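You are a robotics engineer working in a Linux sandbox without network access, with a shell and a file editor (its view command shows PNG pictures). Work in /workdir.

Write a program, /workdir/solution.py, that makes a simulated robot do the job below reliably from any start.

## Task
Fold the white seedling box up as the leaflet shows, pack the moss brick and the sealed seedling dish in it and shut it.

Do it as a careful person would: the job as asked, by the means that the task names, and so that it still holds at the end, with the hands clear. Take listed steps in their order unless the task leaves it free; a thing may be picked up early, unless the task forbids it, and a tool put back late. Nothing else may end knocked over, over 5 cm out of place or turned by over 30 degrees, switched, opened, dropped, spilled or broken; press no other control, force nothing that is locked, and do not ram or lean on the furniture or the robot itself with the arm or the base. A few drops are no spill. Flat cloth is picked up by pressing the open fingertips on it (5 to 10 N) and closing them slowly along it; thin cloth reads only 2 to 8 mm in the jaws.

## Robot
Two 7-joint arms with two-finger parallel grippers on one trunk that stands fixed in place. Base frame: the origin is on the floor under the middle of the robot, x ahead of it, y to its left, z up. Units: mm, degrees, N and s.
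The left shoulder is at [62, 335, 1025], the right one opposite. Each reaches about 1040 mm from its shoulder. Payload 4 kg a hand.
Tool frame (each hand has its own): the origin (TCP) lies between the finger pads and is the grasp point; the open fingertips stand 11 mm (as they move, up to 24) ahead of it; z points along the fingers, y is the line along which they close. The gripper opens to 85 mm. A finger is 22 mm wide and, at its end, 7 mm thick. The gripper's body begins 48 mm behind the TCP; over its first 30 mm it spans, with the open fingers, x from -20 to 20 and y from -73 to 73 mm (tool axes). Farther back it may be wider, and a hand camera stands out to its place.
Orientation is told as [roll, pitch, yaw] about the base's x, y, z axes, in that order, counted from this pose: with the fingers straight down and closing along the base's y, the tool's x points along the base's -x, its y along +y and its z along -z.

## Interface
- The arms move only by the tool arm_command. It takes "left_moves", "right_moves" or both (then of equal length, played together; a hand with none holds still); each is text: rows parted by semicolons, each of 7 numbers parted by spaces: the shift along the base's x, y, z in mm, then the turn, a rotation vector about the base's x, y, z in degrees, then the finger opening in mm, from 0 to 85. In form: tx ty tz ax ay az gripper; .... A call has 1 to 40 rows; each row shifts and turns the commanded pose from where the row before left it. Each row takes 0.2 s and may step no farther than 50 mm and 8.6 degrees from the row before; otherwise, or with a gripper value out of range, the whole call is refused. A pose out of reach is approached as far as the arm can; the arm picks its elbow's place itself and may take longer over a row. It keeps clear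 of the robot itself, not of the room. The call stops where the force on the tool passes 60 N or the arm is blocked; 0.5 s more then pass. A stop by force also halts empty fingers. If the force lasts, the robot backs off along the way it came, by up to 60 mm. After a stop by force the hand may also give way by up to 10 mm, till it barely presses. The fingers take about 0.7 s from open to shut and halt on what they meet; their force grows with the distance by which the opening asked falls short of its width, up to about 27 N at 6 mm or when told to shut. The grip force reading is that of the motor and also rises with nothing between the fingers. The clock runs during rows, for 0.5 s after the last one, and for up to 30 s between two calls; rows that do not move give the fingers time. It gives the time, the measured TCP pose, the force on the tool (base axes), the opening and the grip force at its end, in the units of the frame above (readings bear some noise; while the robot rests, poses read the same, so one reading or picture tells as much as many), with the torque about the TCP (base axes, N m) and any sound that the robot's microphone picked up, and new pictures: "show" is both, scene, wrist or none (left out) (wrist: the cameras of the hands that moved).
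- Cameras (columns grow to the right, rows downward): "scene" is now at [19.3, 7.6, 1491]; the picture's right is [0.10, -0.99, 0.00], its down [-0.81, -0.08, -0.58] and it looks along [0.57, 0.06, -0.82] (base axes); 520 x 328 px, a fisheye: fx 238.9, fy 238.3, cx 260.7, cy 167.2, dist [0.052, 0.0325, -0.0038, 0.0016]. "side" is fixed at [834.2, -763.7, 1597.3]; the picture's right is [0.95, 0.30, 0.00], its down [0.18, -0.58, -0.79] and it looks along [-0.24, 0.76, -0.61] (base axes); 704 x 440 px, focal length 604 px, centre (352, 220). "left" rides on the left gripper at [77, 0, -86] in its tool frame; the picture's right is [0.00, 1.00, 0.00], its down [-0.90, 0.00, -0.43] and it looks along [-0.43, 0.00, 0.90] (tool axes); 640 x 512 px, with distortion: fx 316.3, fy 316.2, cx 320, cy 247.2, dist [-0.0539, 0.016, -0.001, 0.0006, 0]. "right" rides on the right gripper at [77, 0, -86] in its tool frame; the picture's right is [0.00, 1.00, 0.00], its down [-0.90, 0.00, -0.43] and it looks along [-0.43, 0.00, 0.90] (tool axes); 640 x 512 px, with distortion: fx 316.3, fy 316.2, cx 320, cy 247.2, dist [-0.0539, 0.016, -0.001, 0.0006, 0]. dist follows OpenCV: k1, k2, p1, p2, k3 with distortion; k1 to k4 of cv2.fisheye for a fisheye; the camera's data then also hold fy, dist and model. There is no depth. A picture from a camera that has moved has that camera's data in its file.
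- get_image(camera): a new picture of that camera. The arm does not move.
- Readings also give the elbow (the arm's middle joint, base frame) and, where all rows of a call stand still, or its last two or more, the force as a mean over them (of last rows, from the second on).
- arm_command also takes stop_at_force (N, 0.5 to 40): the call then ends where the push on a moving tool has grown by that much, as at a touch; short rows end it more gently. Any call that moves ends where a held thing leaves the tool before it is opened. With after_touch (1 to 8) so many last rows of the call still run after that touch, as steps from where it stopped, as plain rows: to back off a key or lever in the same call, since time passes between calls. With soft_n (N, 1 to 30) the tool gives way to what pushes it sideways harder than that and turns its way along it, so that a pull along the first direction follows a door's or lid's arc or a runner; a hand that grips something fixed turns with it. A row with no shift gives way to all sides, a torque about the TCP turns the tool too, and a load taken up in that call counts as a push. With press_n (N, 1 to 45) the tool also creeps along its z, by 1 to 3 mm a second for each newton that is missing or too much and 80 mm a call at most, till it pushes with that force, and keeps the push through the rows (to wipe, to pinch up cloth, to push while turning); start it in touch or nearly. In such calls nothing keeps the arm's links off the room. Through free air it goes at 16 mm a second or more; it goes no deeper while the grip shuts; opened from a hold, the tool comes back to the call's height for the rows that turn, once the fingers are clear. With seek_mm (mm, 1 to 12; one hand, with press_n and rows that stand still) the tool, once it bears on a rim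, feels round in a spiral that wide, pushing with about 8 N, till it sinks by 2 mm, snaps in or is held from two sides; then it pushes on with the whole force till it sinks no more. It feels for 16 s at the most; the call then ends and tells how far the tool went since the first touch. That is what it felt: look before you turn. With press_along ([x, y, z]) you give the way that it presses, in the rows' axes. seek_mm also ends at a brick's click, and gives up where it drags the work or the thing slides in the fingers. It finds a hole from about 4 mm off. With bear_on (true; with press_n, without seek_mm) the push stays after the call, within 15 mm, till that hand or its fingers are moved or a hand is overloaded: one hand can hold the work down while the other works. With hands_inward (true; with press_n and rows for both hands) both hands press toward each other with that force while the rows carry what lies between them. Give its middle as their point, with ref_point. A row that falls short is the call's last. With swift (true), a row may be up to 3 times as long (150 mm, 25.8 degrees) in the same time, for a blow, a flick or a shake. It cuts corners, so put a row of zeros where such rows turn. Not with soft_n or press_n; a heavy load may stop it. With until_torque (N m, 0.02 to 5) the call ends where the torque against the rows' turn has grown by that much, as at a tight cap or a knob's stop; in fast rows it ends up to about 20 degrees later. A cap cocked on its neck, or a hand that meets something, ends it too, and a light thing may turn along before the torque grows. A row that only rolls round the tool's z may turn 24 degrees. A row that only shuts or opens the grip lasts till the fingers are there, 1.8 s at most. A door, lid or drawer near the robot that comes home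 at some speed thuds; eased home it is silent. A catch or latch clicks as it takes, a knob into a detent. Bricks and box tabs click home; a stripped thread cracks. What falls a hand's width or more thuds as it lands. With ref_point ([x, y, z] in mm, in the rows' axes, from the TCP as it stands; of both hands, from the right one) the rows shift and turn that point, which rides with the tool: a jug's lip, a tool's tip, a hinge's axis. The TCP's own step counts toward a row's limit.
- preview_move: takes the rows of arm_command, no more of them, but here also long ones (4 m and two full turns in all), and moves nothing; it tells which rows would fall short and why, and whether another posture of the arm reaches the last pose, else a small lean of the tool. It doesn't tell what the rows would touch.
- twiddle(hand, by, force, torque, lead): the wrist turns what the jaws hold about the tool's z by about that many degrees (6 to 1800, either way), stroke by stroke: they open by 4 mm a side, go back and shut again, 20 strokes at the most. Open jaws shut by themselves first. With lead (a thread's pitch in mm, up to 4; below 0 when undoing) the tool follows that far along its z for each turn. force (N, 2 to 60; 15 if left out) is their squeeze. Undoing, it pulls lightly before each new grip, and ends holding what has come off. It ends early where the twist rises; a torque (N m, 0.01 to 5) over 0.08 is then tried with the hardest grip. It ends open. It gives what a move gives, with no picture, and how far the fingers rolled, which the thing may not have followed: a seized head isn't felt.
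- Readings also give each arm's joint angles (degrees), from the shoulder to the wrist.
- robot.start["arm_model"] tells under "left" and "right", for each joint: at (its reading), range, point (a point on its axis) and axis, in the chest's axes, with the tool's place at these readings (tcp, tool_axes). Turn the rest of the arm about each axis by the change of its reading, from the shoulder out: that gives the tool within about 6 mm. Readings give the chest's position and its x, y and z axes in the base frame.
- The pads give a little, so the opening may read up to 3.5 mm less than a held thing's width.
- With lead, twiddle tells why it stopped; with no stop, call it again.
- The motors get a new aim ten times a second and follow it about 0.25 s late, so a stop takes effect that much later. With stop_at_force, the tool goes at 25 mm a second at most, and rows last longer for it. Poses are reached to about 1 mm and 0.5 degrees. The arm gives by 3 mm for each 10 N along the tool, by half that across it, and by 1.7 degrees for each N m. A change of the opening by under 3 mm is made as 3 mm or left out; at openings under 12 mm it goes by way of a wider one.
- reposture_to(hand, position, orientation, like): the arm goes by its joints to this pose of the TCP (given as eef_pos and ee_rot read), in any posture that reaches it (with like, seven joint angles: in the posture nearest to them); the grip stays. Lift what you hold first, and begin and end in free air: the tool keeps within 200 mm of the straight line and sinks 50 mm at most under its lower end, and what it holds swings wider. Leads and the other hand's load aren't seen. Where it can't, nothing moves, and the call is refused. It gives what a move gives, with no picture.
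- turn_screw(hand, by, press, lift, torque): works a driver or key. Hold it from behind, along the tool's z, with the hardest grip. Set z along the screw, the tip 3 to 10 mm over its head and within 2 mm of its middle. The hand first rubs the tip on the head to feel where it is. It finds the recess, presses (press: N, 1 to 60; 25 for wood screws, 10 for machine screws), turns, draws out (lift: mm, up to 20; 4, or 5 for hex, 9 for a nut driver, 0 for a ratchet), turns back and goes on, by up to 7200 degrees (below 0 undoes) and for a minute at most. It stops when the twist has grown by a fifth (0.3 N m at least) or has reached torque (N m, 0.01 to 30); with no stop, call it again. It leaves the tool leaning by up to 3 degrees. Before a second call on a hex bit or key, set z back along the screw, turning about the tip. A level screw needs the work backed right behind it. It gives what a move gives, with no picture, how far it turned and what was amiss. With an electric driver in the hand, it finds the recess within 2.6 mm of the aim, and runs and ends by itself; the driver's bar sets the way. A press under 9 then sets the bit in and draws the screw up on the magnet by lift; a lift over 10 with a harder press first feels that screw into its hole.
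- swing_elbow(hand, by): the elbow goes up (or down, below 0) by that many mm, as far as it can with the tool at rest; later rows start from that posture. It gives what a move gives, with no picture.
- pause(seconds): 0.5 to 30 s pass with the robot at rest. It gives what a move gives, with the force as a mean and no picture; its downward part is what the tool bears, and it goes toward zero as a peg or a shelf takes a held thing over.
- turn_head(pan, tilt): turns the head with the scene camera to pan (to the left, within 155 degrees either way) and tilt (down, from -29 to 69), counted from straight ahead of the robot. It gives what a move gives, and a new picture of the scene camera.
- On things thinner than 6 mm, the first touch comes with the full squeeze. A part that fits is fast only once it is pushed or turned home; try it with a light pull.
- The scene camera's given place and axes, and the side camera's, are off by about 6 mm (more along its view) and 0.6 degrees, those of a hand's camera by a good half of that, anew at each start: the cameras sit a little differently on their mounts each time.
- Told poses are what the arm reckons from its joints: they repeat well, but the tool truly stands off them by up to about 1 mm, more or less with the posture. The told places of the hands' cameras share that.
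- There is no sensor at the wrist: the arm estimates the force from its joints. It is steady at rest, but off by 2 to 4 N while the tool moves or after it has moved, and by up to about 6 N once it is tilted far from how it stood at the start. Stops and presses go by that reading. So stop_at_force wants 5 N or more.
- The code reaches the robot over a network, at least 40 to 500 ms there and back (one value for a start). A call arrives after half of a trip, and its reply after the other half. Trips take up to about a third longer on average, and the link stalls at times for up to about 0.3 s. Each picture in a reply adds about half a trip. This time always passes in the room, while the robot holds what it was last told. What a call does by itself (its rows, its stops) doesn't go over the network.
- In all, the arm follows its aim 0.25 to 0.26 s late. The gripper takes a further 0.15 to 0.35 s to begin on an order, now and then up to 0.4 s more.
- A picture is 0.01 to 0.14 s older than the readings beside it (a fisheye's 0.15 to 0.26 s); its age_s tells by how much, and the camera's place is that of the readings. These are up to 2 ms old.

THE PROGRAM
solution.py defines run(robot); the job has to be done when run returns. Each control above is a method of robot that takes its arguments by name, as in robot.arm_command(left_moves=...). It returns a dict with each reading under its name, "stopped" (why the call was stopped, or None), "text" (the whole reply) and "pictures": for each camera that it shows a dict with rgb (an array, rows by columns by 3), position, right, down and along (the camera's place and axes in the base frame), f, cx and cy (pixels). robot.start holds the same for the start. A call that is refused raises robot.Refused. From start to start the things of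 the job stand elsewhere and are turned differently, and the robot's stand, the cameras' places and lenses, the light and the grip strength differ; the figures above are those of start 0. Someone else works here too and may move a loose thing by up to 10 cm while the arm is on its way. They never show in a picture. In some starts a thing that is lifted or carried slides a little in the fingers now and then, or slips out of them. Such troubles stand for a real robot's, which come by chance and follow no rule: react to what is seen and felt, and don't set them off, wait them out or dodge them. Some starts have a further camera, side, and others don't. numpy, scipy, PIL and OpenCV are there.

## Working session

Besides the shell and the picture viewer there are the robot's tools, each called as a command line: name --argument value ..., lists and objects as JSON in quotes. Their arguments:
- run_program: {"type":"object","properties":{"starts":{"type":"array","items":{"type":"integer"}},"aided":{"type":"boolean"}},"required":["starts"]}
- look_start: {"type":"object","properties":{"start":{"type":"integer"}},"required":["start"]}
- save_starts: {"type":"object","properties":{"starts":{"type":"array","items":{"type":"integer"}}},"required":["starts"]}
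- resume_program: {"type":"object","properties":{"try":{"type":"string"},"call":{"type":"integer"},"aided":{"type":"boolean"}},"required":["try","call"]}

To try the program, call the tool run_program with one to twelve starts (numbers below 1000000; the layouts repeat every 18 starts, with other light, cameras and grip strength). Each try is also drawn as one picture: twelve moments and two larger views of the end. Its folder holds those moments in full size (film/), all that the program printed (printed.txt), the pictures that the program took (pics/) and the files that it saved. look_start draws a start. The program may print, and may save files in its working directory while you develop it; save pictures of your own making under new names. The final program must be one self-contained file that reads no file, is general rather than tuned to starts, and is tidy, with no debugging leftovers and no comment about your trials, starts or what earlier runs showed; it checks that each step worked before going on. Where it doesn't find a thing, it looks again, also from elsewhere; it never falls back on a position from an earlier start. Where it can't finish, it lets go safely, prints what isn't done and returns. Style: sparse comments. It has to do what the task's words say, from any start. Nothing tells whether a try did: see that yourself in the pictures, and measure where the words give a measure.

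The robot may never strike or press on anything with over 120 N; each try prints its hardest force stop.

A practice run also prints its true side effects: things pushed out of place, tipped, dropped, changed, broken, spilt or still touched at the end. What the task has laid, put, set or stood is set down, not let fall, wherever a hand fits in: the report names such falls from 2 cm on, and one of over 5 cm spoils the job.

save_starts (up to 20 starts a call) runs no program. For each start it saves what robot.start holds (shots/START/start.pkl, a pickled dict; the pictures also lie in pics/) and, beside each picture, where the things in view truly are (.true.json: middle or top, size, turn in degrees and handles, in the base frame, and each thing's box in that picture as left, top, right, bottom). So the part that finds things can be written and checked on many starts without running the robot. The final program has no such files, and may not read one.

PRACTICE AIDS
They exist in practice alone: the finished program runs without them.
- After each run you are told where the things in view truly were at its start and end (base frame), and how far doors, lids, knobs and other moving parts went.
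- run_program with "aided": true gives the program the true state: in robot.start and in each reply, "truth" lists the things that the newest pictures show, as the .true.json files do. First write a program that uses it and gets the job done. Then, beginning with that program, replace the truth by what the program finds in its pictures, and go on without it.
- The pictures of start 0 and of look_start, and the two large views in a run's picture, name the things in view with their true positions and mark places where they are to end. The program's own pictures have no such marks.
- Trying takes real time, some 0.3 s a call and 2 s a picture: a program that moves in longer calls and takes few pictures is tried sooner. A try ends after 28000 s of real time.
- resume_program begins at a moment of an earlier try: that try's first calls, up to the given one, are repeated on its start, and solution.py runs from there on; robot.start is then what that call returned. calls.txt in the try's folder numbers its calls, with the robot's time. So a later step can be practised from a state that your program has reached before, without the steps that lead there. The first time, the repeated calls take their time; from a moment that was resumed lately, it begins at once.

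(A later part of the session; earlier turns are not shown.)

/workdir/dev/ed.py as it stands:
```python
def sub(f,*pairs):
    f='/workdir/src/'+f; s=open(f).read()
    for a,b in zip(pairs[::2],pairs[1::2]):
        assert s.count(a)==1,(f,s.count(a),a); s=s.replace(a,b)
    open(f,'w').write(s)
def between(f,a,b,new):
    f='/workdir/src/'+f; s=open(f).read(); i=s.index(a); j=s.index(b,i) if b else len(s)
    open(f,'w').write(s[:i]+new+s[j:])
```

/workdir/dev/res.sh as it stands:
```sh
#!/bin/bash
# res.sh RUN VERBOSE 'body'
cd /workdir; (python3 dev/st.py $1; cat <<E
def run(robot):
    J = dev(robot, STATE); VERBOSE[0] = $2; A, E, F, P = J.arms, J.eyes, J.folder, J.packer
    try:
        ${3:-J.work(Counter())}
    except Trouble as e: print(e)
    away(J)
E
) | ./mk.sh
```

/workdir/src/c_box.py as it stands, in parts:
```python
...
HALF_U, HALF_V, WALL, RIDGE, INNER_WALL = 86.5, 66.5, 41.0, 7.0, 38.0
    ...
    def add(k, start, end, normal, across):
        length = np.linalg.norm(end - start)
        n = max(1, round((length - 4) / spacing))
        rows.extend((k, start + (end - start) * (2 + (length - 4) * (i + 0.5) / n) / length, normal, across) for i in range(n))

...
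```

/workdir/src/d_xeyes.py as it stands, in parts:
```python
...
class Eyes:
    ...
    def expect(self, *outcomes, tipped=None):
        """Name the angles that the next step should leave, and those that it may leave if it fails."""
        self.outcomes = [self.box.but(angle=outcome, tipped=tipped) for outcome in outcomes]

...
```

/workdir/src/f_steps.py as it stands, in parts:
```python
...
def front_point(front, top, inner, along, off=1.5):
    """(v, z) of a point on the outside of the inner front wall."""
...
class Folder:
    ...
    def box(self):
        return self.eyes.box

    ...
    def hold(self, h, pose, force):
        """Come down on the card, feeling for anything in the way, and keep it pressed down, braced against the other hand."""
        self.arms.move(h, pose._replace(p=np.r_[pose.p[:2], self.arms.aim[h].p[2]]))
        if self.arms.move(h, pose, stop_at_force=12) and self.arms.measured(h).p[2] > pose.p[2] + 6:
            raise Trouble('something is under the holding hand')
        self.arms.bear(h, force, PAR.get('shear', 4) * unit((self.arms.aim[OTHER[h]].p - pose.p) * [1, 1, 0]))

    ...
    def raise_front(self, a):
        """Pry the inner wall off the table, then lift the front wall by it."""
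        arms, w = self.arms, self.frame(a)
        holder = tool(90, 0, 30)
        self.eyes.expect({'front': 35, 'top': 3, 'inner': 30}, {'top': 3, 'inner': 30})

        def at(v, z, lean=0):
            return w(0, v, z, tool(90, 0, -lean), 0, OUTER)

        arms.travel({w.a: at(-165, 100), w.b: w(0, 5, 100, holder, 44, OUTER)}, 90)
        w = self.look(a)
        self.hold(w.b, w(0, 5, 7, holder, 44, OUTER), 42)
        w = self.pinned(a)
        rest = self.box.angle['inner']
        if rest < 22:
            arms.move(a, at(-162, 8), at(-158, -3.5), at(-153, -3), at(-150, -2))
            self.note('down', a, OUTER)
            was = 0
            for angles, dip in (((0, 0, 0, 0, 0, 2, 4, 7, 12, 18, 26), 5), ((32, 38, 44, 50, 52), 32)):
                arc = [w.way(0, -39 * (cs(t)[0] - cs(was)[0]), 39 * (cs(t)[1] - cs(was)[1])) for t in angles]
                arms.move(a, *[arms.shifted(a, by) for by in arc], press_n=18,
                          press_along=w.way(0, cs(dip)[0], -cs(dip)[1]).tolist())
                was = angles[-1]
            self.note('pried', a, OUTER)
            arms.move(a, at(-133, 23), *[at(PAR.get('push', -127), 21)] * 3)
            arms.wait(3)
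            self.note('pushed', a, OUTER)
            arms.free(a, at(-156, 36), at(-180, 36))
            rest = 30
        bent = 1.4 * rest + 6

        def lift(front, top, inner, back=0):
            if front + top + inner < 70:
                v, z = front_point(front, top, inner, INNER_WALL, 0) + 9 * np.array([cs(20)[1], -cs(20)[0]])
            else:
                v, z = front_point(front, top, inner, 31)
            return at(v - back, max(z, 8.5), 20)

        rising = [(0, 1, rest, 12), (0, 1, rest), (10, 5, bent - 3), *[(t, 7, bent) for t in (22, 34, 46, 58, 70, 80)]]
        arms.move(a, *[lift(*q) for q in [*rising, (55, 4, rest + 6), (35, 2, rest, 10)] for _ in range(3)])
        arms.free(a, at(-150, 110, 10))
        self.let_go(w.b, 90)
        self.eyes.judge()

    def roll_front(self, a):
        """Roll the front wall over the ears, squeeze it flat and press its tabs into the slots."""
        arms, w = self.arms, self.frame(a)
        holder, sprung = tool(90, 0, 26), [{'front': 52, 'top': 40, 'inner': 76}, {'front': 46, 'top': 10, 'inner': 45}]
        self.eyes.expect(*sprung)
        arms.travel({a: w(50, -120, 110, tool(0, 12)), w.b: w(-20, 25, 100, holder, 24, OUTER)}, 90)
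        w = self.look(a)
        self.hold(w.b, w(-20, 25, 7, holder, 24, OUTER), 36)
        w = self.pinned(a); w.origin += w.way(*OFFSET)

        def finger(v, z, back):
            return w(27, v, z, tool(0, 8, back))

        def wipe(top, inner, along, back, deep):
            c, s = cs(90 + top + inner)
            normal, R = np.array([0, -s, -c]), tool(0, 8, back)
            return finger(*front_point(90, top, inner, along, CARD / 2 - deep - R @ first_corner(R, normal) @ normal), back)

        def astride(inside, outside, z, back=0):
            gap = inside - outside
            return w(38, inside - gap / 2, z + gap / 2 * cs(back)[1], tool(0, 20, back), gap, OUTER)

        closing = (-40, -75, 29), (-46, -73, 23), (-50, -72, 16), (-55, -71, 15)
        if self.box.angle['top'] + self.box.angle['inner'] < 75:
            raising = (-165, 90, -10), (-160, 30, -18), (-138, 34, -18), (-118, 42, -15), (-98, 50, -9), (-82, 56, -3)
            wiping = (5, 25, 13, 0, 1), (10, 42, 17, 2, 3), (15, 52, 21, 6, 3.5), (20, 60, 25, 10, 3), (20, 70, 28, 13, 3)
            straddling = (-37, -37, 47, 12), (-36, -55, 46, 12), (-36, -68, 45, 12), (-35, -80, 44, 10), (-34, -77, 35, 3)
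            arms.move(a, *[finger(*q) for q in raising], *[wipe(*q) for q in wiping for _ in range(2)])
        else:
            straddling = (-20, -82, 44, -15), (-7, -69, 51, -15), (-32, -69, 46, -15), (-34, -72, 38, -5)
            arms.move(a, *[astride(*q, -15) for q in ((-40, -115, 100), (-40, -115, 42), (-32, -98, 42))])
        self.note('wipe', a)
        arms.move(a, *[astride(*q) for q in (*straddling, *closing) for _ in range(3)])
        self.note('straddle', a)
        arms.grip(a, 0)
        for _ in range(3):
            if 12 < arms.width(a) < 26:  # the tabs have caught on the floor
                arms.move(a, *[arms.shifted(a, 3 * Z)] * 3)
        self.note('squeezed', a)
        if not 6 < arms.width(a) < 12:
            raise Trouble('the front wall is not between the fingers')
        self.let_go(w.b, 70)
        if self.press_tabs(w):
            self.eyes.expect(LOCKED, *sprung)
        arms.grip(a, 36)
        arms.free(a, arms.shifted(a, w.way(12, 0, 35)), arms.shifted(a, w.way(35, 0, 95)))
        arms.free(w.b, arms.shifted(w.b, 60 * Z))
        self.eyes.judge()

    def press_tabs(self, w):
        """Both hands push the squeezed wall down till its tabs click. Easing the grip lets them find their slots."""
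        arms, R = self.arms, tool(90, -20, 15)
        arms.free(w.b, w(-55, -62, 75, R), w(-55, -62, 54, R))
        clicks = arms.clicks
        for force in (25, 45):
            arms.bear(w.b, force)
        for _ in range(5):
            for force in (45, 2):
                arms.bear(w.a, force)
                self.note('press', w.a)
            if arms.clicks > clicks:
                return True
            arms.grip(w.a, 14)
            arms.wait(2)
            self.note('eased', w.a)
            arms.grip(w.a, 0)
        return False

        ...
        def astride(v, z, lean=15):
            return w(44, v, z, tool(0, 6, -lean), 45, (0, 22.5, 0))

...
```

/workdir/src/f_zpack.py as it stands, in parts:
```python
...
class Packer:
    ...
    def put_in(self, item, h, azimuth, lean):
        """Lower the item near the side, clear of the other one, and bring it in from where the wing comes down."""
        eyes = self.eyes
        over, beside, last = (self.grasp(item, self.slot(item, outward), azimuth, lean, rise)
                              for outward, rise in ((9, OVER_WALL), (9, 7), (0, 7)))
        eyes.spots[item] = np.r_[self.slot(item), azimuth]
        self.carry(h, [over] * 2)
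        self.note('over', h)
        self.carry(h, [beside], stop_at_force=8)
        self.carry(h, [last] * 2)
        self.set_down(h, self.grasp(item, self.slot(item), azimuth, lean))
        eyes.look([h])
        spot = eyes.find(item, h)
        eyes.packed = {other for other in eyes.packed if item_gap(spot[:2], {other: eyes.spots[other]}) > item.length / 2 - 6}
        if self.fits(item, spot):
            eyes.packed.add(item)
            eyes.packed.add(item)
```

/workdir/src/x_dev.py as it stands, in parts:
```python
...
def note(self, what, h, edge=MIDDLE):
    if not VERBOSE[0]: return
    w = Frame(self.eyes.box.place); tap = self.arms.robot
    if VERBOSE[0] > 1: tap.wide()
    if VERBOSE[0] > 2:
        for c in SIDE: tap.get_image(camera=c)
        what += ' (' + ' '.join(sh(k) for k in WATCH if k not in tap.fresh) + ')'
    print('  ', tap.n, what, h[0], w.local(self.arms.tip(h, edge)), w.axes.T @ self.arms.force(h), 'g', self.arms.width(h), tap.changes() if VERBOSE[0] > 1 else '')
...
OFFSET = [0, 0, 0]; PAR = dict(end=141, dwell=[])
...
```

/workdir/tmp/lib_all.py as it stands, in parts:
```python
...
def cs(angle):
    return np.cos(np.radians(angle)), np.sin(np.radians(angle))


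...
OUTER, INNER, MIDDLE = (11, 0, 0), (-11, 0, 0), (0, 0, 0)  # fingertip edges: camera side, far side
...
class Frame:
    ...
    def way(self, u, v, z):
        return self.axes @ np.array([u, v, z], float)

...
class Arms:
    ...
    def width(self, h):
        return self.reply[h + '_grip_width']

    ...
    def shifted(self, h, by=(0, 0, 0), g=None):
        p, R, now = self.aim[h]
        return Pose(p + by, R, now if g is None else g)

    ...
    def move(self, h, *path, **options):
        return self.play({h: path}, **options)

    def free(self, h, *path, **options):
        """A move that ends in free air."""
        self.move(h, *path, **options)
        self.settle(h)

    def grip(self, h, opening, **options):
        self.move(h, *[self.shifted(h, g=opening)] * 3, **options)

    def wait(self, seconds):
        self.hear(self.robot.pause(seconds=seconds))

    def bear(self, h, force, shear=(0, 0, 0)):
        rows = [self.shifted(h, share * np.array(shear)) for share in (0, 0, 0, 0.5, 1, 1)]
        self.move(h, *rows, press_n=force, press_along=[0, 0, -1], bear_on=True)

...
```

resume_program --try "runs/129_start34" --call 91 --aided true

```text
start 34: the program ran to its end; ended at 323 s after 24 calls; force stops 0; side effects: none; picture: runs/131_start34/film.png
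truly, at the start (base frame, mm): white seedling box middle [383.0, -232.0, 741.0], turned -115.0 degrees; moss brick middle [332.0, -480.0, 748.0], turned 49.0 degrees; white seedling box inside top [384.0, -233.0, 743.0], turned -115.0 degrees; sealed seedling dish middle [599.0, -475.0, 748.0], turned 46.0 degrees; clear dome middle [505.0, -640.0, 790.0], turned -90.0 degrees; white seedling box right lid wing middle [497.0, -393.0, 741.0], turned to 0.0 degrees (shut 90.0, open 0.0); white seedling box right back ear middle [416.0, -365.0, 741.0], turned to 0.0 degrees (shut 90.0, open 0.0); red vent plug middle [345.0, -585.0, 750.0], turned 90.0 degrees; white seedling box left side middle [428.0, -135.0, 741.0], turned to 0.0 degrees (shut 90.0, open 0.0); red vent plug middle [345.0, -650.0, 750.0], turned 90.0 degrees; white seedling box lid middle [536.0, -304.0, 741.0], turned to -0.0 degrees (shut 90.0, open 0.0); white seedling box left front ear middle [347.0, -97.0, 741.0], turned to -0.0 degrees (shut 90.0, open 0.0); white seedling box left back ear middle [506.0, -172.0, 741.0], turned to 0.0 degrees (shut 90.0, open 0.0); white seedling box right side middle [337.0, -329.0, 741.0], turned to 0.0 degrees (shut 90.0, open 0.0); white seedling box lid flap middle [606.0, -337.0, 741.0], turned to 0.0 degrees (shut 90.0, open 0.0); white seedling box back wall middle [462.0, -269.0, 741.0], turned to -0.0 degrees (shut 90.0, open 0.0)
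truly, at the end (base frame, mm): white seedling box middle [470.0, -259.0, 742.0], turned -36.0 degrees; moss brick middle [332.0, -480.0, 748.0], turned 49.0 degrees; white seedling box inside top [471.0, -258.0, 743.0], turned -36.0 degrees; sealed seedling dish middle [599.0, -475.0, 748.0], turned 46.0 degrees; white seedling box inner wall middle [403.0, -351.0, 789.0], turned to 17.1 degrees (shut 90.0, open 0.0); white seedling box left side middle [400.0, -209.0, 762.0], turned to 91.8 degrees (shut 90.0, open 0.0); white seedling box left back ear middle [457.0, -170.0, 761.0], turned to 86.8 degrees (shut 90.0, open 0.0); white seedling box left front ear middle [383.0, -276.0, 761.0], turned to 87.9 degrees (shut 90.0, open 0.0); white seedling box right side middle [539.0, -309.0, 762.0], turned to 91.6 degrees (shut 90.0, open 0.0); white seedling box front wall middle [421.0, -326.0, 754.0], turned to 38.8 degrees (shut 90.0, open 0.0); white seedling box right back ear middle [559.0, -243.0, 761.0], turned to 86.1 degrees (shut 90.0, open 0.0); white seedling box right front ear middle [481.0, -346.0, 761.0], turned to 87.8 degrees (shut 90.0, open 0.0); white seedling box wall top middle [411.0, -341.0, 770.0], turned to 3.6 degrees (shut 90.0, open 0.0); white seedling box back wall middle [521.0, -188.0, 742.0], turned to 0.0 degrees (shut 90.0, open 0.0); white seedling box lid middle [569.0, -122.0, 742.0], turned to -0.0 degrees (shut 90.0, open 0.0); white seedling box left lid wing middle [492.0, -63.0, 742.0], turned to 0.0 degrees (shut 90.0, open 0.0)
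truly, parts that move: white seedling box right lid wing turns from 90 (shut) to 0 (open) degrees: 0 at the start, 0 to 0.1 on the way, 0.1 at the end; white seedling box right back ear turns from 90 (shut) to 0 (open) degrees: 0 at the start, -76.8 to 86.2 on the way, 86.1 at the end; white seedling box left side turns from 90 (shut) to 0 (open) degrees: 0 at the start, 0 to 159.9 on the way, 91.8 at the end; white seedling box lid turns from 90 (shut) to 0 (open) degrees: -0 at the start, -0.2 to 0.2 on the way, -0 at the end; white seedling box left front ear turns from 90 (shut) to 0 (open) degrees: -0 at the start, -76.7 to 87.9 on the way, 87.9 at the end; white seedling box left back ear turns from 90 (shut) to 0 (open) degrees: 0 at the start, -76.6 to 86.9 on the way, 86.8 at the end; white seedling box right side turns from 90 (shut) to 0 (open) degrees: 0 at the start, 0 to 160 on the way, 91.6 at the end; white seedling box lid flap turns from 90 (shut) to 0 (open) degrees: 0 at the start, 0 to 0 on the way, 0 at the end
  4 @468,-257,-36 lbe 87 lfe 87 ls 92 rbe 86 rfe 86 rs 92
  9 @468,-259,-36 
   11 down r [  -1.7 -151.9    0.6] [ 1.3 -6.8  8.3] g 0.0 
   14 pried r [  -1.6 -136.7   31.9] [  2.6 -12.2   9.6] g 0.0 INN 38 TOP 15
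   17 pushed r [  -0.4 -142.6   22.7] [ -1.  -29.7  18.7] g 0.0 @470,-258,-36 INN 35 TOP 3
  23 FRO 39 INN 17
```

```bash
cd /workdir; python3 - <<'E'
import sys; sys.path.insert(0,'dev')
from ed import *
sub('f_zpack.py','''            eyes.packed.add(item)
            eyes.packed.add(item)
''','''            eyes.packed.add(item)
''')
sub('f_steps.py','''            arms.move(a, at(-133, 23), *[at(PAR.get('push', -127), 21)] * 3)
''','''            for q in PAR.get('push', [(-128, 32), (-122, 30), (-120, 24)]):
                arms.move(a, at(*q), at(*q))
                self.note('push', a, OUTER)
''')
E
dev/res.sh 129_start34 2 "F.raise_front('right')"
```

```text
(no output)
```

resume_program --try "runs/129_start34" --call 91 --aided true

```text
start 34: the program ran to its end; ended at 325 s after 29 calls; force stops 0; side effects: none; picture: runs/132_start34/film.png
truly, at the start (base frame, mm): white seedling box middle [383.0, -232.0, 741.0], turned -115.0 degrees; moss brick middle [332.0, -480.0, 748.0], turned 49.0 degrees; white seedling box inside top [384.0, -233.0, 743.0], turned -115.0 degrees; sealed seedling dish middle [599.0, -475.0, 748.0], turned 46.0 degrees; clear dome middle [505.0, -640.0, 790.0], turned -90.0 degrees; white seedling box right lid wing middle [497.0, -393.0, 741.0], turned to 0.0 degrees (shut 90.0, open 0.0); white seedling box right back ear middle [416.0, -365.0, 741.0], turned to 0.0 degrees (shut 90.0, open 0.0); red vent plug middle [345.0, -585.0, 750.0], turned 90.0 degrees; white seedling box left side middle [428.0, -135.0, 741.0], turned to 0.0 degrees (shut 90.0, open 0.0); red vent plug middle [345.0, -650.0, 750.0], turned 90.0 degrees; white seedling box lid middle [536.0, -304.0, 741.0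], turned to -0.0 degrees (shut 90.0, open 0.0); white seedling box left front ear middle [347.0, -97.0, 741.0], turned to -0.0 degrees (shut 90.0, open 0.0); white seedling box left back ear middle [506.0, -172.0, 741.0], turned to 0.0 degrees (shut 90.0, open 0.0); white seedling box right side middle [337.0, -329.0, 741.0], turned to 0.0 degrees (shut 90.0, open 0.0); white seedling box lid flap middle [606.0, -337.0, 741.0], turned to 0.0 degrees (shut 90.0, open 0.0); white seedling box back wall middle [462.0, -269.0, 741.0], turned to -0.0 degrees (shut 90.0, open 0.0)
truly, at the end (base frame, mm): white seedling box middle [469.0, -260.0, 741.0], turned -36.0 degrees; moss brick middle [332.0, -480.0, 748.0], turned 49.0 degrees; white seedling box inside top [470.0, -259.0, 743.0], turned -36.0 degrees; sealed seedling dish middle [599.0, -475.0, 748.0], turned 46.0 degrees; white seedling box left side middle [400.0, -210.0, 762.0], turned to 91.9 degrees (shut 90.0, open 0.0); white seedling box left back ear middle [456.0, -171.0, 761.0], turned to 86.8 degrees (shut 90.0, open 0.0); white seedling box right side middle [539.0, -310.0, 762.0], turned to 91.7 degrees (shut 90.0, open 0.0); white seedling box left front ear middle [382.0, -277.0, 761.0], turned to 86.9 degrees (shut 90.0, open 0.0); white seedling box right back ear middle [558.0, -244.0, 761.0], turned to 86.1 degrees (shut 90.0, open 0.0); white seedling box right front ear middle [480.0, -348.0, 761.0], turned to 86.6 degrees (shut 90.0, open 0.0); white seedling box back wall middle [520.0, -189.0, 742.0], turned to 0.0 degrees (shut 90.0, open 0.0); white seedling box inner wall middle [393.0, -365.0, 757.0], turned to 37.8 degrees (shut 90.0, open 0.0); white seedling box front wall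 middle [418.0, -331.0, 742.0], turned to 2.6 degrees (shut 90.0, open 0.0); white seedling box wall top middle [404.0, -350.0, 744.0], turned to 0.5 degrees (shut 90.0, open 0.0); white seedling box lid middle [568.0, -123.0, 742.0], turned to -0.0 degrees (shut 90.0, open 0.0); white seedling box left lid wing middle [491.0, -64.0, 742.0], turned to 0.0 degrees (shut 90.0, open 0.0)
truly, parts that move: white seedling box right lid wing turns from 90 (shut) to 0 (open) degrees: 0 at the start, 0 to 0.1 on the way, 0.1 at the end; white seedling box right back ear turns from 90 (shut) to 0 (open) degrees: 0 at the start, 0 to 86.1 on the way, 86.1 at the end; white seedling box left side turns from 90 (shut) to 0 (open) degrees: 0 at the start, 0 to 92.2 on the way, 91.9 at the end; white seedling box lid turns from 90 (shut) to 0 (open) degrees: -0 at the start, -0.1 to -0 on the way, -0 at the end; white seedling box left front ear turns from 90 (shut) to 0 (open) degrees: -0 at the start, -0 to 86.9 on the way, 86.9 at the end; white seedling box left back ear turns from 90 (shut) to 0 (open) degrees: 0 at the start, 0 to 86.8 on the way, 86.8 at the end; white seedling box right side turns from 90 (shut) to 0 (open) degrees: 0 at the start, 0 to 92.2 on the way, 91.7 at the end; white seedling box lid flap turns from 90 (shut) to 0 (open) degrees: 0 at the start, 0 to 0 on the way, 0 at the end
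  4 @468,-257,-36 lbe 87 lfe 87 ls 92 rbe 86 rfe 86 rs 92
  9 @469,-259,-36 
   11 down r [  -1.5 -151.9    0.5] [ 0.9 -5.5  8. ] g 0.0 
   14 pried r [  -1.3 -136.    32. ] [  1.4 -12.    9.2] g 0.0 INN 42 TOP 13
   16 push r [  -1.3 -127.3   35.7] [ -2.6 -14.8  19.9] g 0.0 INN 66 TOP 4
   18 push r [  -1.  -117.6   26.9] [ 0.6 -4.5  4.3] g 0.0 FRO 5 INN 69 TOP 11
   20 push r [  -0.1 -115.2   21.8] [ 0.2 -4.4  3.7] g 0.0 
   22 pushed r [   0.  -114.8   22.4] [ 0.4 -4.5  3.7] g 0.0 FRO 7
  28 FRO 3 INN 38 TOP 0
```

```bash
cd /workdir; python3 - <<'E'
import sys; sys.path.insert(0,'dev')
from ed import *
sub('f_steps.py','''[(-128, 32), (-122, 30), (-120, 24)]''','''[(-134, 31, 12), (-126, 28, 15), (-120, 24, 15)]''',
'''            rest = 30
''','''            rest = 36
''','''+ 9 * np.array''','''+ 15 * np.array''','''front_point(front, top, inner, 31)''','''front_point(front, top, inner, 23)''',
'''        arms.move(a, *[lift(*q) for q in [*rising, (55, 4, rest + 6), (35, 2, rest, 10)] for _ in range(3)])
''','''        for q in [*rising, (55, 4, rest + 6), (35, 2, rest, 10)]:
            arms.move(a, *[lift(*q)] * 3)
            self.note(str(q), a, OUTER)
''')
E
dev/res.sh 129_start34 2 "F.raise_front('right')"
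```

```text
(no output)
```

resume_program --try "runs/129_start34" --call 91 --aided true

```text
start 34: the program ran to its end; ended at 336 s after 50 calls; force stops 0; side effects: none; picture: runs/133_start34/film.png
truly, at the start (base frame, mm): white seedling box middle [383.0, -232.0, 741.0], turned -115.0 degrees; moss brick middle [332.0, -480.0, 748.0], turned 49.0 degrees; white seedling box inside top [384.0, -233.0, 743.0], turned -115.0 degrees; sealed seedling dish middle [599.0, -475.0, 748.0], turned 46.0 degrees; clear dome middle [505.0, -640.0, 790.0], turned -90.0 degrees; white seedling box right lid wing middle [497.0, -393.0, 741.0], turned to 0.0 degrees (shut 90.0, open 0.0); white seedling box right back ear middle [416.0, -365.0, 741.0], turned to 0.0 degrees (shut 90.0, open 0.0); red vent plug middle [345.0, -585.0, 750.0], turned 90.0 degrees; white seedling box left side middle [428.0, -135.0, 741.0], turned to 0.0 degrees (shut 90.0, open 0.0); red vent plug middle [345.0, -650.0, 750.0], turned 90.0 degrees; white seedling box lid middle [536.0, -304.0, 741.0], turned to -0.0 degrees (shut 90.0, open 0.0); white seedling box left front ear middle [347.0, -97.0, 741.0], turned to -0.0 degrees (shut 90.0, open 0.0); white seedling box left back ear middle [506.0, -172.0, 741.0], turned to 0.0 degrees (shut 90.0, open 0.0); white seedling box right side middle [337.0, -329.0, 741.0], turned to 0.0 degrees (shut 90.0, open 0.0); white seedling box lid flap middle [606.0, -337.0, 741.0], turned to 0.0 degrees (shut 90.0, open 0.0); white seedling box back wall middle [462.0, -269.0, 741.0], turned to -0.0 degrees (shut 90.0, open 0.0)
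truly, at the end (base frame, mm): white seedling box middle [470.0, -261.0, 741.0], turned -36.0 degrees; moss brick middle [332.0, -480.0, 748.0], turned 49.0 degrees; white seedling box inside top [471.0, -259.0, 743.0], turned -36.0 degrees; sealed seedling dish middle [599.0, -475.0, 748.0], turned 46.0 degrees; white seedling box inner wall middle [406.0, -349.0, 793.0], turned to 21.7 degrees (shut 90.0, open 0.0); white seedling box left side middle [400.0, -211.0, 762.0], turned to 91.7 degrees (shut 90.0, open 0.0); white seedling box left back ear middle [456.0, -172.0, 761.0], turned to 86.8 degrees (shut 90.0, open 0.0); white seedling box left front ear middle [383.0, -278.0, 761.0], turned to 88.0 degrees (shut 90.0, open 0.0); white seedling box front wall middle [422.0, -327.0, 756.0], turned to 42.7 degrees (shut 90.0, open 0.0); white seedling box right side middle [539.0, -311.0, 762.0], turned to 91.4 degrees (shut 90.0, open 0.0); white seedling box right back ear middle [558.0, -245.0, 761.0], turned to 86.1 degrees (shut 90.0, open 0.0); white seedling box right front ear middle [481.0, -348.0, 761.0], turned to 87.7 degrees (shut 90.0, open 0.0); white seedling box wall top middle [412.0, -341.0, 772.0], turned to 4.5 degrees (shut 90.0, open 0.0); white seedling box back wall middle [521.0, -190.0, 741.0], turned to 0.0 degrees (shut 90.0, open 0.0); white seedling box lid middle [568.0, -123.0, 742.0], turned to 0.0 degrees (shut 90.0, open 0.0); white seedling box left lid wing middle [491.0, -65.0, 742.0], turned to 0.0 degrees (shut 90.0, open 0.0)
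truly, parts that move: white seedling box right lid wing turns from 90 (shut) to 0 (open) degrees: 0 at the start, 0 to 0.1 on the way, 0.1 at the end; white seedling box right back ear turns from 90 (shut) to 0 (open) degrees: 0 at the start, 0 to 86.1 on the way, 86.1 at the end; white seedling box left side turns from 90 (shut) to 0 (open) degrees: 0 at the start, 0 to 92.2 on the way, 91.7 at the end; white seedling box lid turns from 90 (shut) to 0 (open) degrees: -0 at the start, -0.1 to -0 on the way, 0 at the end; white seedling box left front ear turns from 90 (shut) to 0 (open) degrees: -0 at the start, -0 to 89.5 on the way, 88 at the end; white seedling box left back ear turns from 90 (shut) to 0 (open) degrees: 0 at the start, 0 to 86.8 on the way, 86.8 at the end; white seedling box right side turns from 90 (shut) to 0 (open) degrees: 0 at the start, 0 to 92.2 on the way, 91.4 at the end; white seedling box lid flap turns from 90 (shut) to 0 (open) degrees: 0 at the start, 0 to 0 on the way, 0 at the end
  4 @468,-257,-36 lbe 87 lfe 87 ls 92 rbe 86 rfe 86 rs 92
  9 @469,-259,-36 
   11 down r [  -1.4 -151.8    0.5] [ 0.4 -5.5  8.5] g 0.0 
   14 pried r [  -1.5 -133.9   30.2] [ 1.2 -7.1  4.2] g 0.0 INN 43 TOP 16
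   16 push r [  -0.5 -131.4   31.3] [ 1.3 -5.   2.3] g 0.0 FRO 9 INN 36 TOP 12
   18 push r [  -0.1 -123.4   28.1] [ 1.8 -5.   2.3] g 0.0 FRO 12 INN 40
   20 push r [  -0.3 -117.4   23.9] [ 0.5 -5.2  2.2] g 0.0 FRO 14 INN 42 TOP 15
   22 pushed r [   0.1 -117.5   23.9] [ 1.  -5.3  2.1] g 0.0 
   25 (0, 1, 36, 12) r [   0.3 -151.6   10.4] [ 1.4 -0.9  2.3] g 0.0 FRO 0 INN 21 TOP 4
   27 (0, 1, 36) r [   0.8 -140.1   10.4] [ 1.2 -4.3  2.4] g 0.0 FRO 3 INN 26 TOP 6
   29 (10, 5, 53.4) r [  -0.2 -122.8   31.5] [ 0.1 -5.1  0.8] g 0.0 FRO 13 INN 38 TOP 13
   31 (22, 7, 56.4) r [  -0.  -115.3   42.4] [ 0.2 -4.9 -0.1] g 0.0 FRO 24 INN 36
   33 (34, 7, 56.4) r [   0.1 -105.6   52.2] [ 0.9 -3.7  0.2] g 0.0 FRO 38
   35 (46, 7, 56.4) r [  0.3 -93.7  59.3] [ 1.8 -5.1  2.7] g 0.0 FRO 50
   37 (58, 7, 56.4) r [  0.5 -80.4  63.8] [ 0.7 -3.6  3. ] g 0.0 FRO 63 lfe 89 rfe 88
   39 (70, 7, 56.4) r [  0.4 -67.3  65.6] [ 1.5 -3.3  5.6] g 0.0 @470,-261,-36 FRO 76 INN 33
   41 (80, 7, 56.4) r [  0.6 -56.4  64.9] [ 0.5 -2.8  4.4] g 0.0 FRO 87 TOP 11
   43 (55, 4, 42) r [  0.3 -90.6  63.7] [2.  0.3 3.1] g 0.0 FRO 60 INN 24 TOP 6
   45 (35, 2, 36, 10) r [   0.4 -123.    51. ] [ 1.6 -1.6  2.1] g 0.0 FRO 43
```

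```bash
cd /workdir; cp -r src dev/src_bak6; tail -3 runs/133_start34/calls.txt; python3 - <<'E'
import sys; sys.path.insert(0,'dev')
from ed import *
sub('f_steps.py','''            arms.move(a, *[finger(*q) for q in raising], *[wipe(*q) for q in wiping for _ in range(2)])
''','''            arms.move(a, *[finger(*q) for q in raising])
            self.note('raised', a)
            for q in wiping:
                arms.move(a, wipe(*q), wipe(*q))
                self.note(str(q), a)
''','''        arms.move(a, *[astride(*q) for q in (*straddling, *closing) for _ in range(3)])
        self.note('straddle', a)
''','''        for q in (*straddling, *closing):
            arms.move(a, *[astride(*q)] * 3)
            self.note(str(q), a)
''')
E
dev/res.sh 129_start34,133_start34 2 "F.roll_front('right')"
```

```text
139 325.7 s get_image
140 326.0 s get_image
141 335.8 s turn_head
```

resume_program --try "runs/133_start34" --call 140 --aided true

```text
start 34: the program ran to its end; ended at 399 s after 61 calls; force stops 0; side effects: none; picture: runs/134_start34/film.png
truly, at the start (base frame, mm): white seedling box middle [383.0, -232.0, 741.0], turned -115.0 degrees; moss brick middle [332.0, -480.0, 748.0], turned 49.0 degrees; white seedling box inside top [384.0, -233.0, 743.0], turned -115.0 degrees; sealed seedling dish middle [599.0, -475.0, 748.0], turned 46.0 degrees; clear dome middle [505.0, -640.0, 790.0], turned -90.0 degrees; white seedling box right lid wing middle [497.0, -393.0, 741.0], turned to 0.0 degrees (shut 90.0, open 0.0); white seedling box right back ear middle [416.0, -365.0, 741.0], turned to 0.0 degrees (shut 90.0, open 0.0); red vent plug middle [345.0, -585.0, 750.0], turned 90.0 degrees; white seedling box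 left side middle [428.0, -135.0, 741.0], turned to 0.0 degrees (shut 90.0, open 0.0); red vent plug middle [345.0, -650.0, 750.0], turned 90.0 degrees; white seedling box lid middle [536.0, -304.0, 741.0], turned to -0.0 degrees (shut 90.0, open 0.0); white seedling box left front ear middle [347.0, -97.0, 741.0], turned to -0.0 degrees (shut 90.0, open 0.0); white seedling box left back ear middle [506.0, -172.0, 741.0], turned to 0.0 degrees (shut 90.0, open 0.0); white seedling box right side middle [337.0, -329.0, 741.0], turned to 0.0 degrees (shut 90.0, open 0.0); white seedling box lid flap middle [606.0, -337.0, 741.0], turned to 0.0 degrees (shut 90.0, open 0.0); white seedling box back wall middle [462.0, -269.0, 741.0], turned to -0.0 degrees (shut 90.0, open 0.0)
truly, at the end (base frame, mm): white seedling box middle [460.0, -294.0, 742.0], turned -47.0 degrees; moss brick middle [332.0, -480.0, 748.0], turned 49.0 degrees; white seedling box inside top [461.0, -293.0, 743.0], turned -47.0 degrees; sealed seedling dish middle [599.0, -475.0, 748.0], turned 46.0 degrees; white seedling box left front ear middle [372.0, -293.0, 762.0], turned to 89.5 degrees (shut 90.0, open 0.0); white seedling box left side middle [400.0, -231.0, 762.0], turned to 89.6 degrees (shut 90.0, open 0.0); white seedling box wall top middle [414.0, -338.0, 782.0], turned to 93.7 degrees (shut 90.0, open 0.0); white seedling box inner wall middle [416.0, -335.0, 762.0], turned to 85.3 degrees (shut 90.0, open 0.0); white seedling box front wall middle [411.0, -340.0, 762.0], turned to 89.3 degrees (shut 90.0, open 0.0); white seedling box right side middle [519.0, -357.0, 762.0], turned to 91.1 degrees (shut 90.0, open 0.0); white seedling box left back ear middle [464.0, -204.0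, 762.0], turned to 86.4 degrees (shut 90.0, open 0.0); white seedling box right back ear middle [550.0, -295.0, 761.0], turned to 85.7 degrees (shut 90.0, open 0.0); white seedling box back wall middle [523.0, -234.0, 742.0], turned to 0.1 degrees (shut 90.0, open 0.0); white seedling box left lid wing middle [518.0, -106.0, 742.0], turned to 0.2 degrees (shut 90.0, open 0.0); white seedling box right lid wing middle [652.0, -247.0, 742.0], turned to 0.1 degrees (shut 90.0, open 0.0); white seedling box lid middle [583.0, -178.0, 742.0], turned to -0.1 degrees (shut 90.0, open 0.0)
truly, parts that move: white seedling box right lid wing turns from 90 (shut) to 0 (open) degrees: 0 at the start, 0 to 0.1 on the way, 0.1 at the end; white seedling box right back ear turns from 90 (shut) to 0 (open) degrees: 0 at the start, 0 to 86.1 on the way, 85.7 at the end; white seedling box left side turns from 90 (shut) to 0 (open) degrees: 0 at the start, 0 to 92.2 on the way, 89.6 at the end; white seedling box lid turns from 90 (shut) to 0 (open) degrees: -0 at the start, -0.3 to 0.2 on the way, -0.1 at the end; white seedling box left front ear turns from 90 (shut) to 0 (open) degrees: -0 at the start, -0 to 97.3 on the way, 89.5 at the end; white seedling box left back ear turns from 90 (shut) to 0 (open) degrees: 0 at the start, 0 to 86.8 on the way, 86.4 at the end; white seedling box right side turns from 90 (shut) to 0 (open) degrees: 0 at the start, 0 to 92.2 on the way, 91.1 at the end; white seedling box lid flap turns from 90 (shut) to 0 (open) degrees: 0 at the start, 0 to 0 on the way, 0 at the end
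  4 @470,-261,-36 FRO 43 INN 22 lbe 87 lfe 88 ls 92 rbe 86 rfe 88 rs 91 TOP 4
  9 @471,-263,-36 
   11 raised r [ 26.1 -83.2  56.2] [ 0.3 -2.5  2. ] g 0.0 FRO 79
   13 (5, 25, 13, 0, 1) r [ 26.1 -68.1  66.2] [ 1.  -4.2  1.6] g 0.0 FRO 87 INN 26 TOP 7
   15 (10, 42, 17, 2, 3) r [ 25.9 -57.   63.8] [ 1.  -7.5  2.7] g 0.0 FRO 91 INN 34 lfe 90 rfe 90 TOP 13
   17 (15, 52, 21, 6, 3.5) r [ 25.7 -48.8  61.4] [ 0.4 -7.2  4.5] g 0.0 INN 42 lfe 96 rfe 96 TOP 20
   19 (20, 60, 25, 10, 3) r [ 26.  -41.   57.4] [ 1.2 -5.4  5.7] g 0.0 TOP 32
   21 (20, 70, 28, 13, 3) r [ 26.1 -36.6  52.3] [ 0.1 -3.7  5.2] g 0.0 TOP 43
   22 wipe r [ 26.1 -36.6  52.3] [ 0.1 -3.7  5.2] g 0.0 
   24 (-37, -37, 47, 12) r [ 26.5 -35.5  53. ] [ 1.6 -1.8  5.6] g 0.0 @472,-265,-36 TOP 45
   26 (-36, -55, 46, 12) r [ 26.7 -44.2  53.4] [ 1.3 -1.4  3.5] g 18.9 lfe 90 rfe 90 TOP 48
   28 (-36, -68, 45, 12) r [ 26.9 -50.7  54. ] [ 2.4 -0.6  3.9] g 31.6 TOP 50
   30 (-35, -80, 44, 10) r [ 27.  -56.4  53.5] [ 1.5 -0.7  4.8] g 44.9 TOP 53
   32 (-34, -77, 35, 3) r [ 27.1 -54.7  41.7] [ 1.5 -0.7  6.9] g 42.3 TOP 65
   34 (-40, -75, 29) r [ 27.2 -56.3  35.3] [2. 1. 5.] g 35.5 FRO 88 TOP 78
   36 (-46, -73, 23) r [ 27.2 -57.6  29.4] [2.1 2.2 6.7] g 28.1 INN 45 TOP 90
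  STOP 37 stopped in row 3 (right hand): the held thing left the tool; the commanded pose is now the
  STOP 38 stopped in row 1 (right hand): the held thing left the tool; the commanded pose is now the
   40 (-50, -72, 16) r [ 27.7 -61.3  20. ] [2.4 3.9 4.5] g 22.8 INN 58 TOP 98
   42 (-55, -71, 15) r [ 27.8 -60.8  19.6] [1.7 6.9 5.3] g 20.7 INN 60
   47 squeezed r [ 27.8 -66.9  22.8] [ 2.5 -0.4 -8.9] g 9.5 @472,-268,-36 INN 110 TOP 70
  !! 50 heard: click, click
   53 press r [ 29.5 -66.5   7.9] [ 0.8 -8.5 26. ] g 9.5 @474,-269,-36 INN 85 TOP 96
   55 press r [ 29.7 -66.5   6.6] [ 4.4 -4.4  2.1] g 9.2 
  60 @460,-294,-47 ls 90 | ERR the box is not as expected | off [ 9.6 32.8 11.5] | {'FRO': (42, 89), 'TOP': (5, 94), 'INN': (23, 85)}
the box is not as expected
```

```bash
cd /workdir; python3 - <<'E'
import sys; sys.path.insert(0,'dev')
from ed import *
sub('f_steps.py','''            arms.move(a, *[finger(*q) for q in raising])
            self.note('raised', a)
            for q in wiping:
                arms.move(a, wipe(*q), wipe(*q))
                self.note(str(q), a)
''','''            arms.move(a, *[finger(*q) for q in raising], *[wipe(*q) for q in wiping for _ in range(2)])
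''','''        for q in (*straddling, *closing):
            arms.move(a, *[astride(*q)] * 3)
            self.note(str(q), a)
''','''        arms.move(a, *[astride(*q) for q in (*straddling, *closing) for _ in range(3)])
        self.note('straddle', a)
''','''        for _ in range(3):
            if 12 < arms.width(a) < 26:  # the tabs have caught on the floor
''','''        for _ in range(5):
            if 12 < arms.width(a) < 26:  # the tabs have caught on the floor
                self.note('caught', a)
''','''        arms.grip(a, 36)
''','''        arms.bear(w.b, 5)
        self.note('eased', w.b)
        arms.grip(a, 36)
''')
E
dev/res.sh 129_start34 2 "F.roll_front('right')"
```

```text
(no output)
```

resume_program --try "runs/129_start34" --call 110 --aided true

```text
start 34: the program ran to its end; ended at 374 s after 41 calls; force stops 0; side effects: none; picture: runs/135_start34/film.png
truly, at the start (base frame, mm): white seedling box middle [383.0, -232.0, 741.0], turned -115.0 degrees; moss brick middle [332.0, -480.0, 748.0], turned 49.0 degrees; white seedling box inside top [384.0, -233.0, 743.0], turned -115.0 degrees; sealed seedling dish middle [599.0, -475.0, 748.0], turned 46.0 degrees; clear dome middle [505.0, -640.0, 790.0], turned -90.0 degrees; white seedling box right lid wing middle [497.0, -393.0, 741.0], turned to 0.0 degrees (shut 90.0, open 0.0); white seedling box right back ear middle [416.0, -365.0, 741.0], turned to 0.0 degrees (shut 90.0, open 0.0); red vent plug middle [345.0, -585.0, 750.0], turned 90.0 degrees; white seedling box left side middle [428.0, -135.0, 741.0], turned to 0.0 degrees (shut 90.0, open 0.0); red vent plug middle [345.0, -650.0, 750.0], turned 90.0 degrees; white seedling box lid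 middle [536.0, -304.0, 741.0], turned to -0.0 degrees (shut 90.0, open 0.0); white seedling box left front ear middle [347.0, -97.0, 741.0], turned to -0.0 degrees (shut 90.0, open 0.0); white seedling box left back ear middle [506.0, -172.0, 741.0], turned to 0.0 degrees (shut 90.0, open 0.0); white seedling box right side middle [337.0, -329.0, 741.0], turned to 0.0 degrees (shut 90.0, open 0.0); white seedling box lid flap middle [606.0, -337.0, 741.0], turned to 0.0 degrees (shut 90.0, open 0.0); white seedling box back wall middle [462.0, -269.0, 741.0], turned to -0.0 degrees (shut 90.0, open 0.0)
truly, at the end (base frame, mm): white seedling box middle [472.0, -263.0, 742.0], turned -35.0 degrees; moss brick middle [332.0, -480.0, 748.0], turned 49.0 degrees; white seedling box inside top [473.0, -262.0, 743.0], turned -35.0 degrees; sealed seedling dish middle [599.0, -475.0, 748.0], turned 46.0 degrees; white seedling box wall top middle [436.0, -315.0, 782.0], turned to 94.6 degrees (shut 90.0, open 0.0); white seedling box right front ear middle [485.0, -350.0, 761.0], turned to 89.5 degrees (shut 90.0, open 0.0); white seedling box left side middle [402.0, -213.0, 762.0], turned to 91.5 degrees (shut 90.0, open 0.0); white seedling box inner wall middle [438.0, -312.0, 762.0], turned to 84.4 degrees (shut 90.0, open 0.0); white seedling box front wall middle [434.0, -318.0, 762.0], turned to 89.3 degrees (shut 90.0, open 0.0); white seedling box right side middle [543.0, -313.0, 762.0], turned to 91.3 degrees (shut 90.0, open 0.0); white seedling box left back ear middle [459.0, -174.0, 761.0], turned to 86.7 degrees (shut 90.0, open 0.0); white seedling box right back ear middle [561.0, -247.0, 761.0], turned to 86.0 degrees (shut 90.0, open 0.0); white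 seedling box back wall middle [523.0, -192.0, 742.0], turned to -0.1 degrees (shut 90.0, open 0.0); white seedling box left lid wing middle [493.0, -67.0, 742.0], turned to 0.3 degrees (shut 90.0, open 0.0); white seedling box lid middle [571.0, -125.0, 742.0], turned to 0.0 degrees (shut 90.0, open 0.0); white seedling box right lid wing middle [651.0, -179.0, 742.0], turned to 0.1 degrees (shut 90.0, open 0.0)
truly, parts that move: white seedling box right lid wing turns from 90 (shut) to 0 (open) degrees: 0 at the start, 0 to 0.1 on the way, 0.1 at the end; white seedling box right back ear turns from 90 (shut) to 0 (open) degrees: 0 at the start, 0 to 86.1 on the way, 86 at the end; white seedling box left side turns from 90 (shut) to 0 (open) degrees: 0 at the start, 0 to 92.2 on the way, 91.5 at the end; white seedling box lid turns from 90 (shut) to 0 (open) degrees: -0 at the start, -0.3 to 0.2 on the way, 0 at the end; white seedling box left front ear turns from 90 (shut) to 0 (open) degrees: -0 at the start, -0 to 99 on the way, 89.5 at the end; white seedling box left back ear turns from 90 (shut) to 0 (open) degrees: 0 at the start, 0 to 86.8 on the way, 86.7 at the end; white seedling box right side turns from 90 (shut) to 0 (open) degrees: 0 at the start, 0 to 92.2 on the way, 91.3 at the end; white seedling box lid flap turns from 90 (shut) to 0 (open) degrees: 0 at the start, 0 to 0 on the way, 0 at the end
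  4 @470,-259,-36 FRO 38 INN 18 lbe 87 lfe 88 ls 92 rbe 86 rfe 88 rs 92 TOP 2
  9 @472,-262,-36 
   11 wipe r [ 25.9 -35.2  52.7] [ 1.5 -3.8  5.9] g 0.0 FRO 91 INN 39 lfe 99 rfe 99 TOP 46
   13 straddle r [ 26.8 -59.9  22.7] [1.1 0.2 9.9] g 19.2 FRO 88 INN 59 lfe 90 rfe 90 TOP 98
   15 caught r [ 26.9 -60.1  22.7] [ 0.7 -0.3 10.4] g 18.9 INN 61
   17 caught r [ 27.  -60.3  22.7] [1.4 1.3 3.7] g 18.9 @472,-264,-36 TOP 96
   19 caught r [ 26.8 -60.7  23.1] [ 3.   1.  -2.8] g 18.9 
   21 caught r [ 26.6 -62.   23.9] [ 3.1  0.8 -7.7] g 17.7 INN 70 TOP 90
   23 caught r [ 26.8 -63.4  28.3] [ 2.3 -4.1 -8.5] g 14.8 BAC 2 INN 90 TOP 78
   25 squeezed r [ 27.4 -64.5  29.8] [  4.3  -2.5 -12.4] g 9.5 INN 110 TOP 70
  !! 29 heard: click, click
   31 press r [ 29.7 -64.1  16.4] [  1.5 -10.   28.7] g 9.5 @475,-266,-36 BAC -0 INN 85 TOP 96
   33 press r [ 29.3 -63.9   9.1] [ 6.9 -4.6  1.7] g 9.5 
   35 eased l [-52.4 -62.6  43.6] [-0.3  2.   6. ] g 0.0 @474,-263,-35 
  40 @472,-263,-35
```

```bash
cd /workdir; python3 - <<'E'
import sys; sys.path.insert(0,'dev')
from ed import *
between('f_steps.py','''        rest = self.box.angle['inner']
''','''        arms.free(a, at(-150, 110, 10))''','''        rest = self.box.angle['inner']
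        if rest < 17:
            arms.move(a, at(-162, 8), at(-158, -3.5), at(-153, -3), at(-150, -2))
            self.note('down', a, OUTER)
            was = 0
            for angles, dip in (((0, 0, 0, 0, 0, 2, 4, 7, 12, 18, 26), 5), ((32, 38, 44, 50, 55, 57), 32)):
                arc = [w.way(0, -39 * (cs(t)[0] - cs(was)[0]), 39 * (cs(t)[1] - cs(was)[1])) for t in angles]
                arms.move(a, *[arms.shifted(a, by) for by in arc], press_n=18,
                          press_along=w.way(0, cs(dip)[0], -cs(dip)[1]).tolist())
                was = angles[-1]
            arms.wait(4)
            self.note('pried', a, OUTER)
            arms.free(a, at(-156, 36), at(-180, 36))
            rest = 22

        def lift(front, top, inner, back=0):
            if front + top + inner < 70:
                v, z = front_point(front, top, inner, INNER_WALL, 0) + 15 * np.array([cs(20)[1], -cs(20)[0]])
            else:
                v, z = front_point(front, top, inner, 23)
            return at(v - back, max(z, 8.5), 20)

        rising = [(0, 1, rest, 12), (0, 1, rest), *[(t, 13, rest + 15) for t in (12, 24, 36, 48, 60, 72, 84)]]
        arms.move(a, *[lift(*q) for q in [*rising, (60, 6, rest + 3), (40, 4, rest, 10)] for _ in range(3)])
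''')
sub('f_steps.py',"self.eyes.expect({'front': 35, 'top': 3, 'inner': 30}, {'top': 3, 'inner': 30})","self.eyes.expect({'front': 41, 'top': 4, 'inner': 22}, {'top': 3, 'inner': 22})",
'''        for _ in range(5):
            if 12 < arms.width(a) < 26:''','''        for _ in range(8):
            if 12 < arms.width(a) < 26:''')
sub('f_steps.py',"PAR.get('shear', 4)","4","; w.origin += w.way(*OFFSET)","")
E
cat dev/vf.py; python3 dev/vf.py 129
```

```text
"""whole fit on recorded judges"""
import sys; sys.path.insert(0,'/workdir/dev')
from vt import *
E=M.Eyes.__new__(M.Eyes); n=0; t0=time.time(); last=None
for r in data(sys.argv[1:]):
    T=M.Box(*r['true']); before=last; last=T
    if not r['ranges'] or before is None or len(r['ranges'])>8 and 'boxes' not in r: continue
    P=M.Box(*r['prior'])
    boxes=[M.Box(*b) for b in r['boxes']] if 'boxes' in r else [P,before.but(P.place)]
    if 'boxes' not in r:
        boxes[1]=P.but(angle={k:before.angle[k] for k in r['ranges']},tipped=before.tipped)
        if 'top' in r['ranges']: boxes.append(P.but(angle={'front': 52, 'top': 40, 'inner': 76}))
    n+=1; V=views(r)
    try: E.fit(V,boxes,r.get('reach',14))
    except M.Trouble as e: print(r['id'],e); continue
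    G=E.box; b={sh(k):(round(G.angle[k]),round(T.angle[k])) for k in r['ranges'] if abs(G.angle[k]-T.angle[k])>8 and k in r['fresh']}
    if b or M.shifted_by(G,T)>4.5 or G.tipped!=T.tipped: print(r['id'],b,G.place-T.place,G.tipped)
print(n,'%.1fs each'%((time.time()-t0)/n))
129_34:142 {'TOP': (38, 55), 'INN': (64, 52)} [ 1.1   0.42 -0.11] False
129_34:205 {'lw': (14, 0)} [-2.31  1.12 -0.41] True
129_34:221 {'lw': (51, 99)} [-1.01  2.9  -0.13] True
129_34:332 {'FLA': (72, 90), 'rfe': (81, 90)} [ 0.05 -0.24 -0.09] False
129_34:353 {'FLA': (70, 90), 'rw': (82, 99)} [0.29 0.27 0.14] False
14 9.4s each
```

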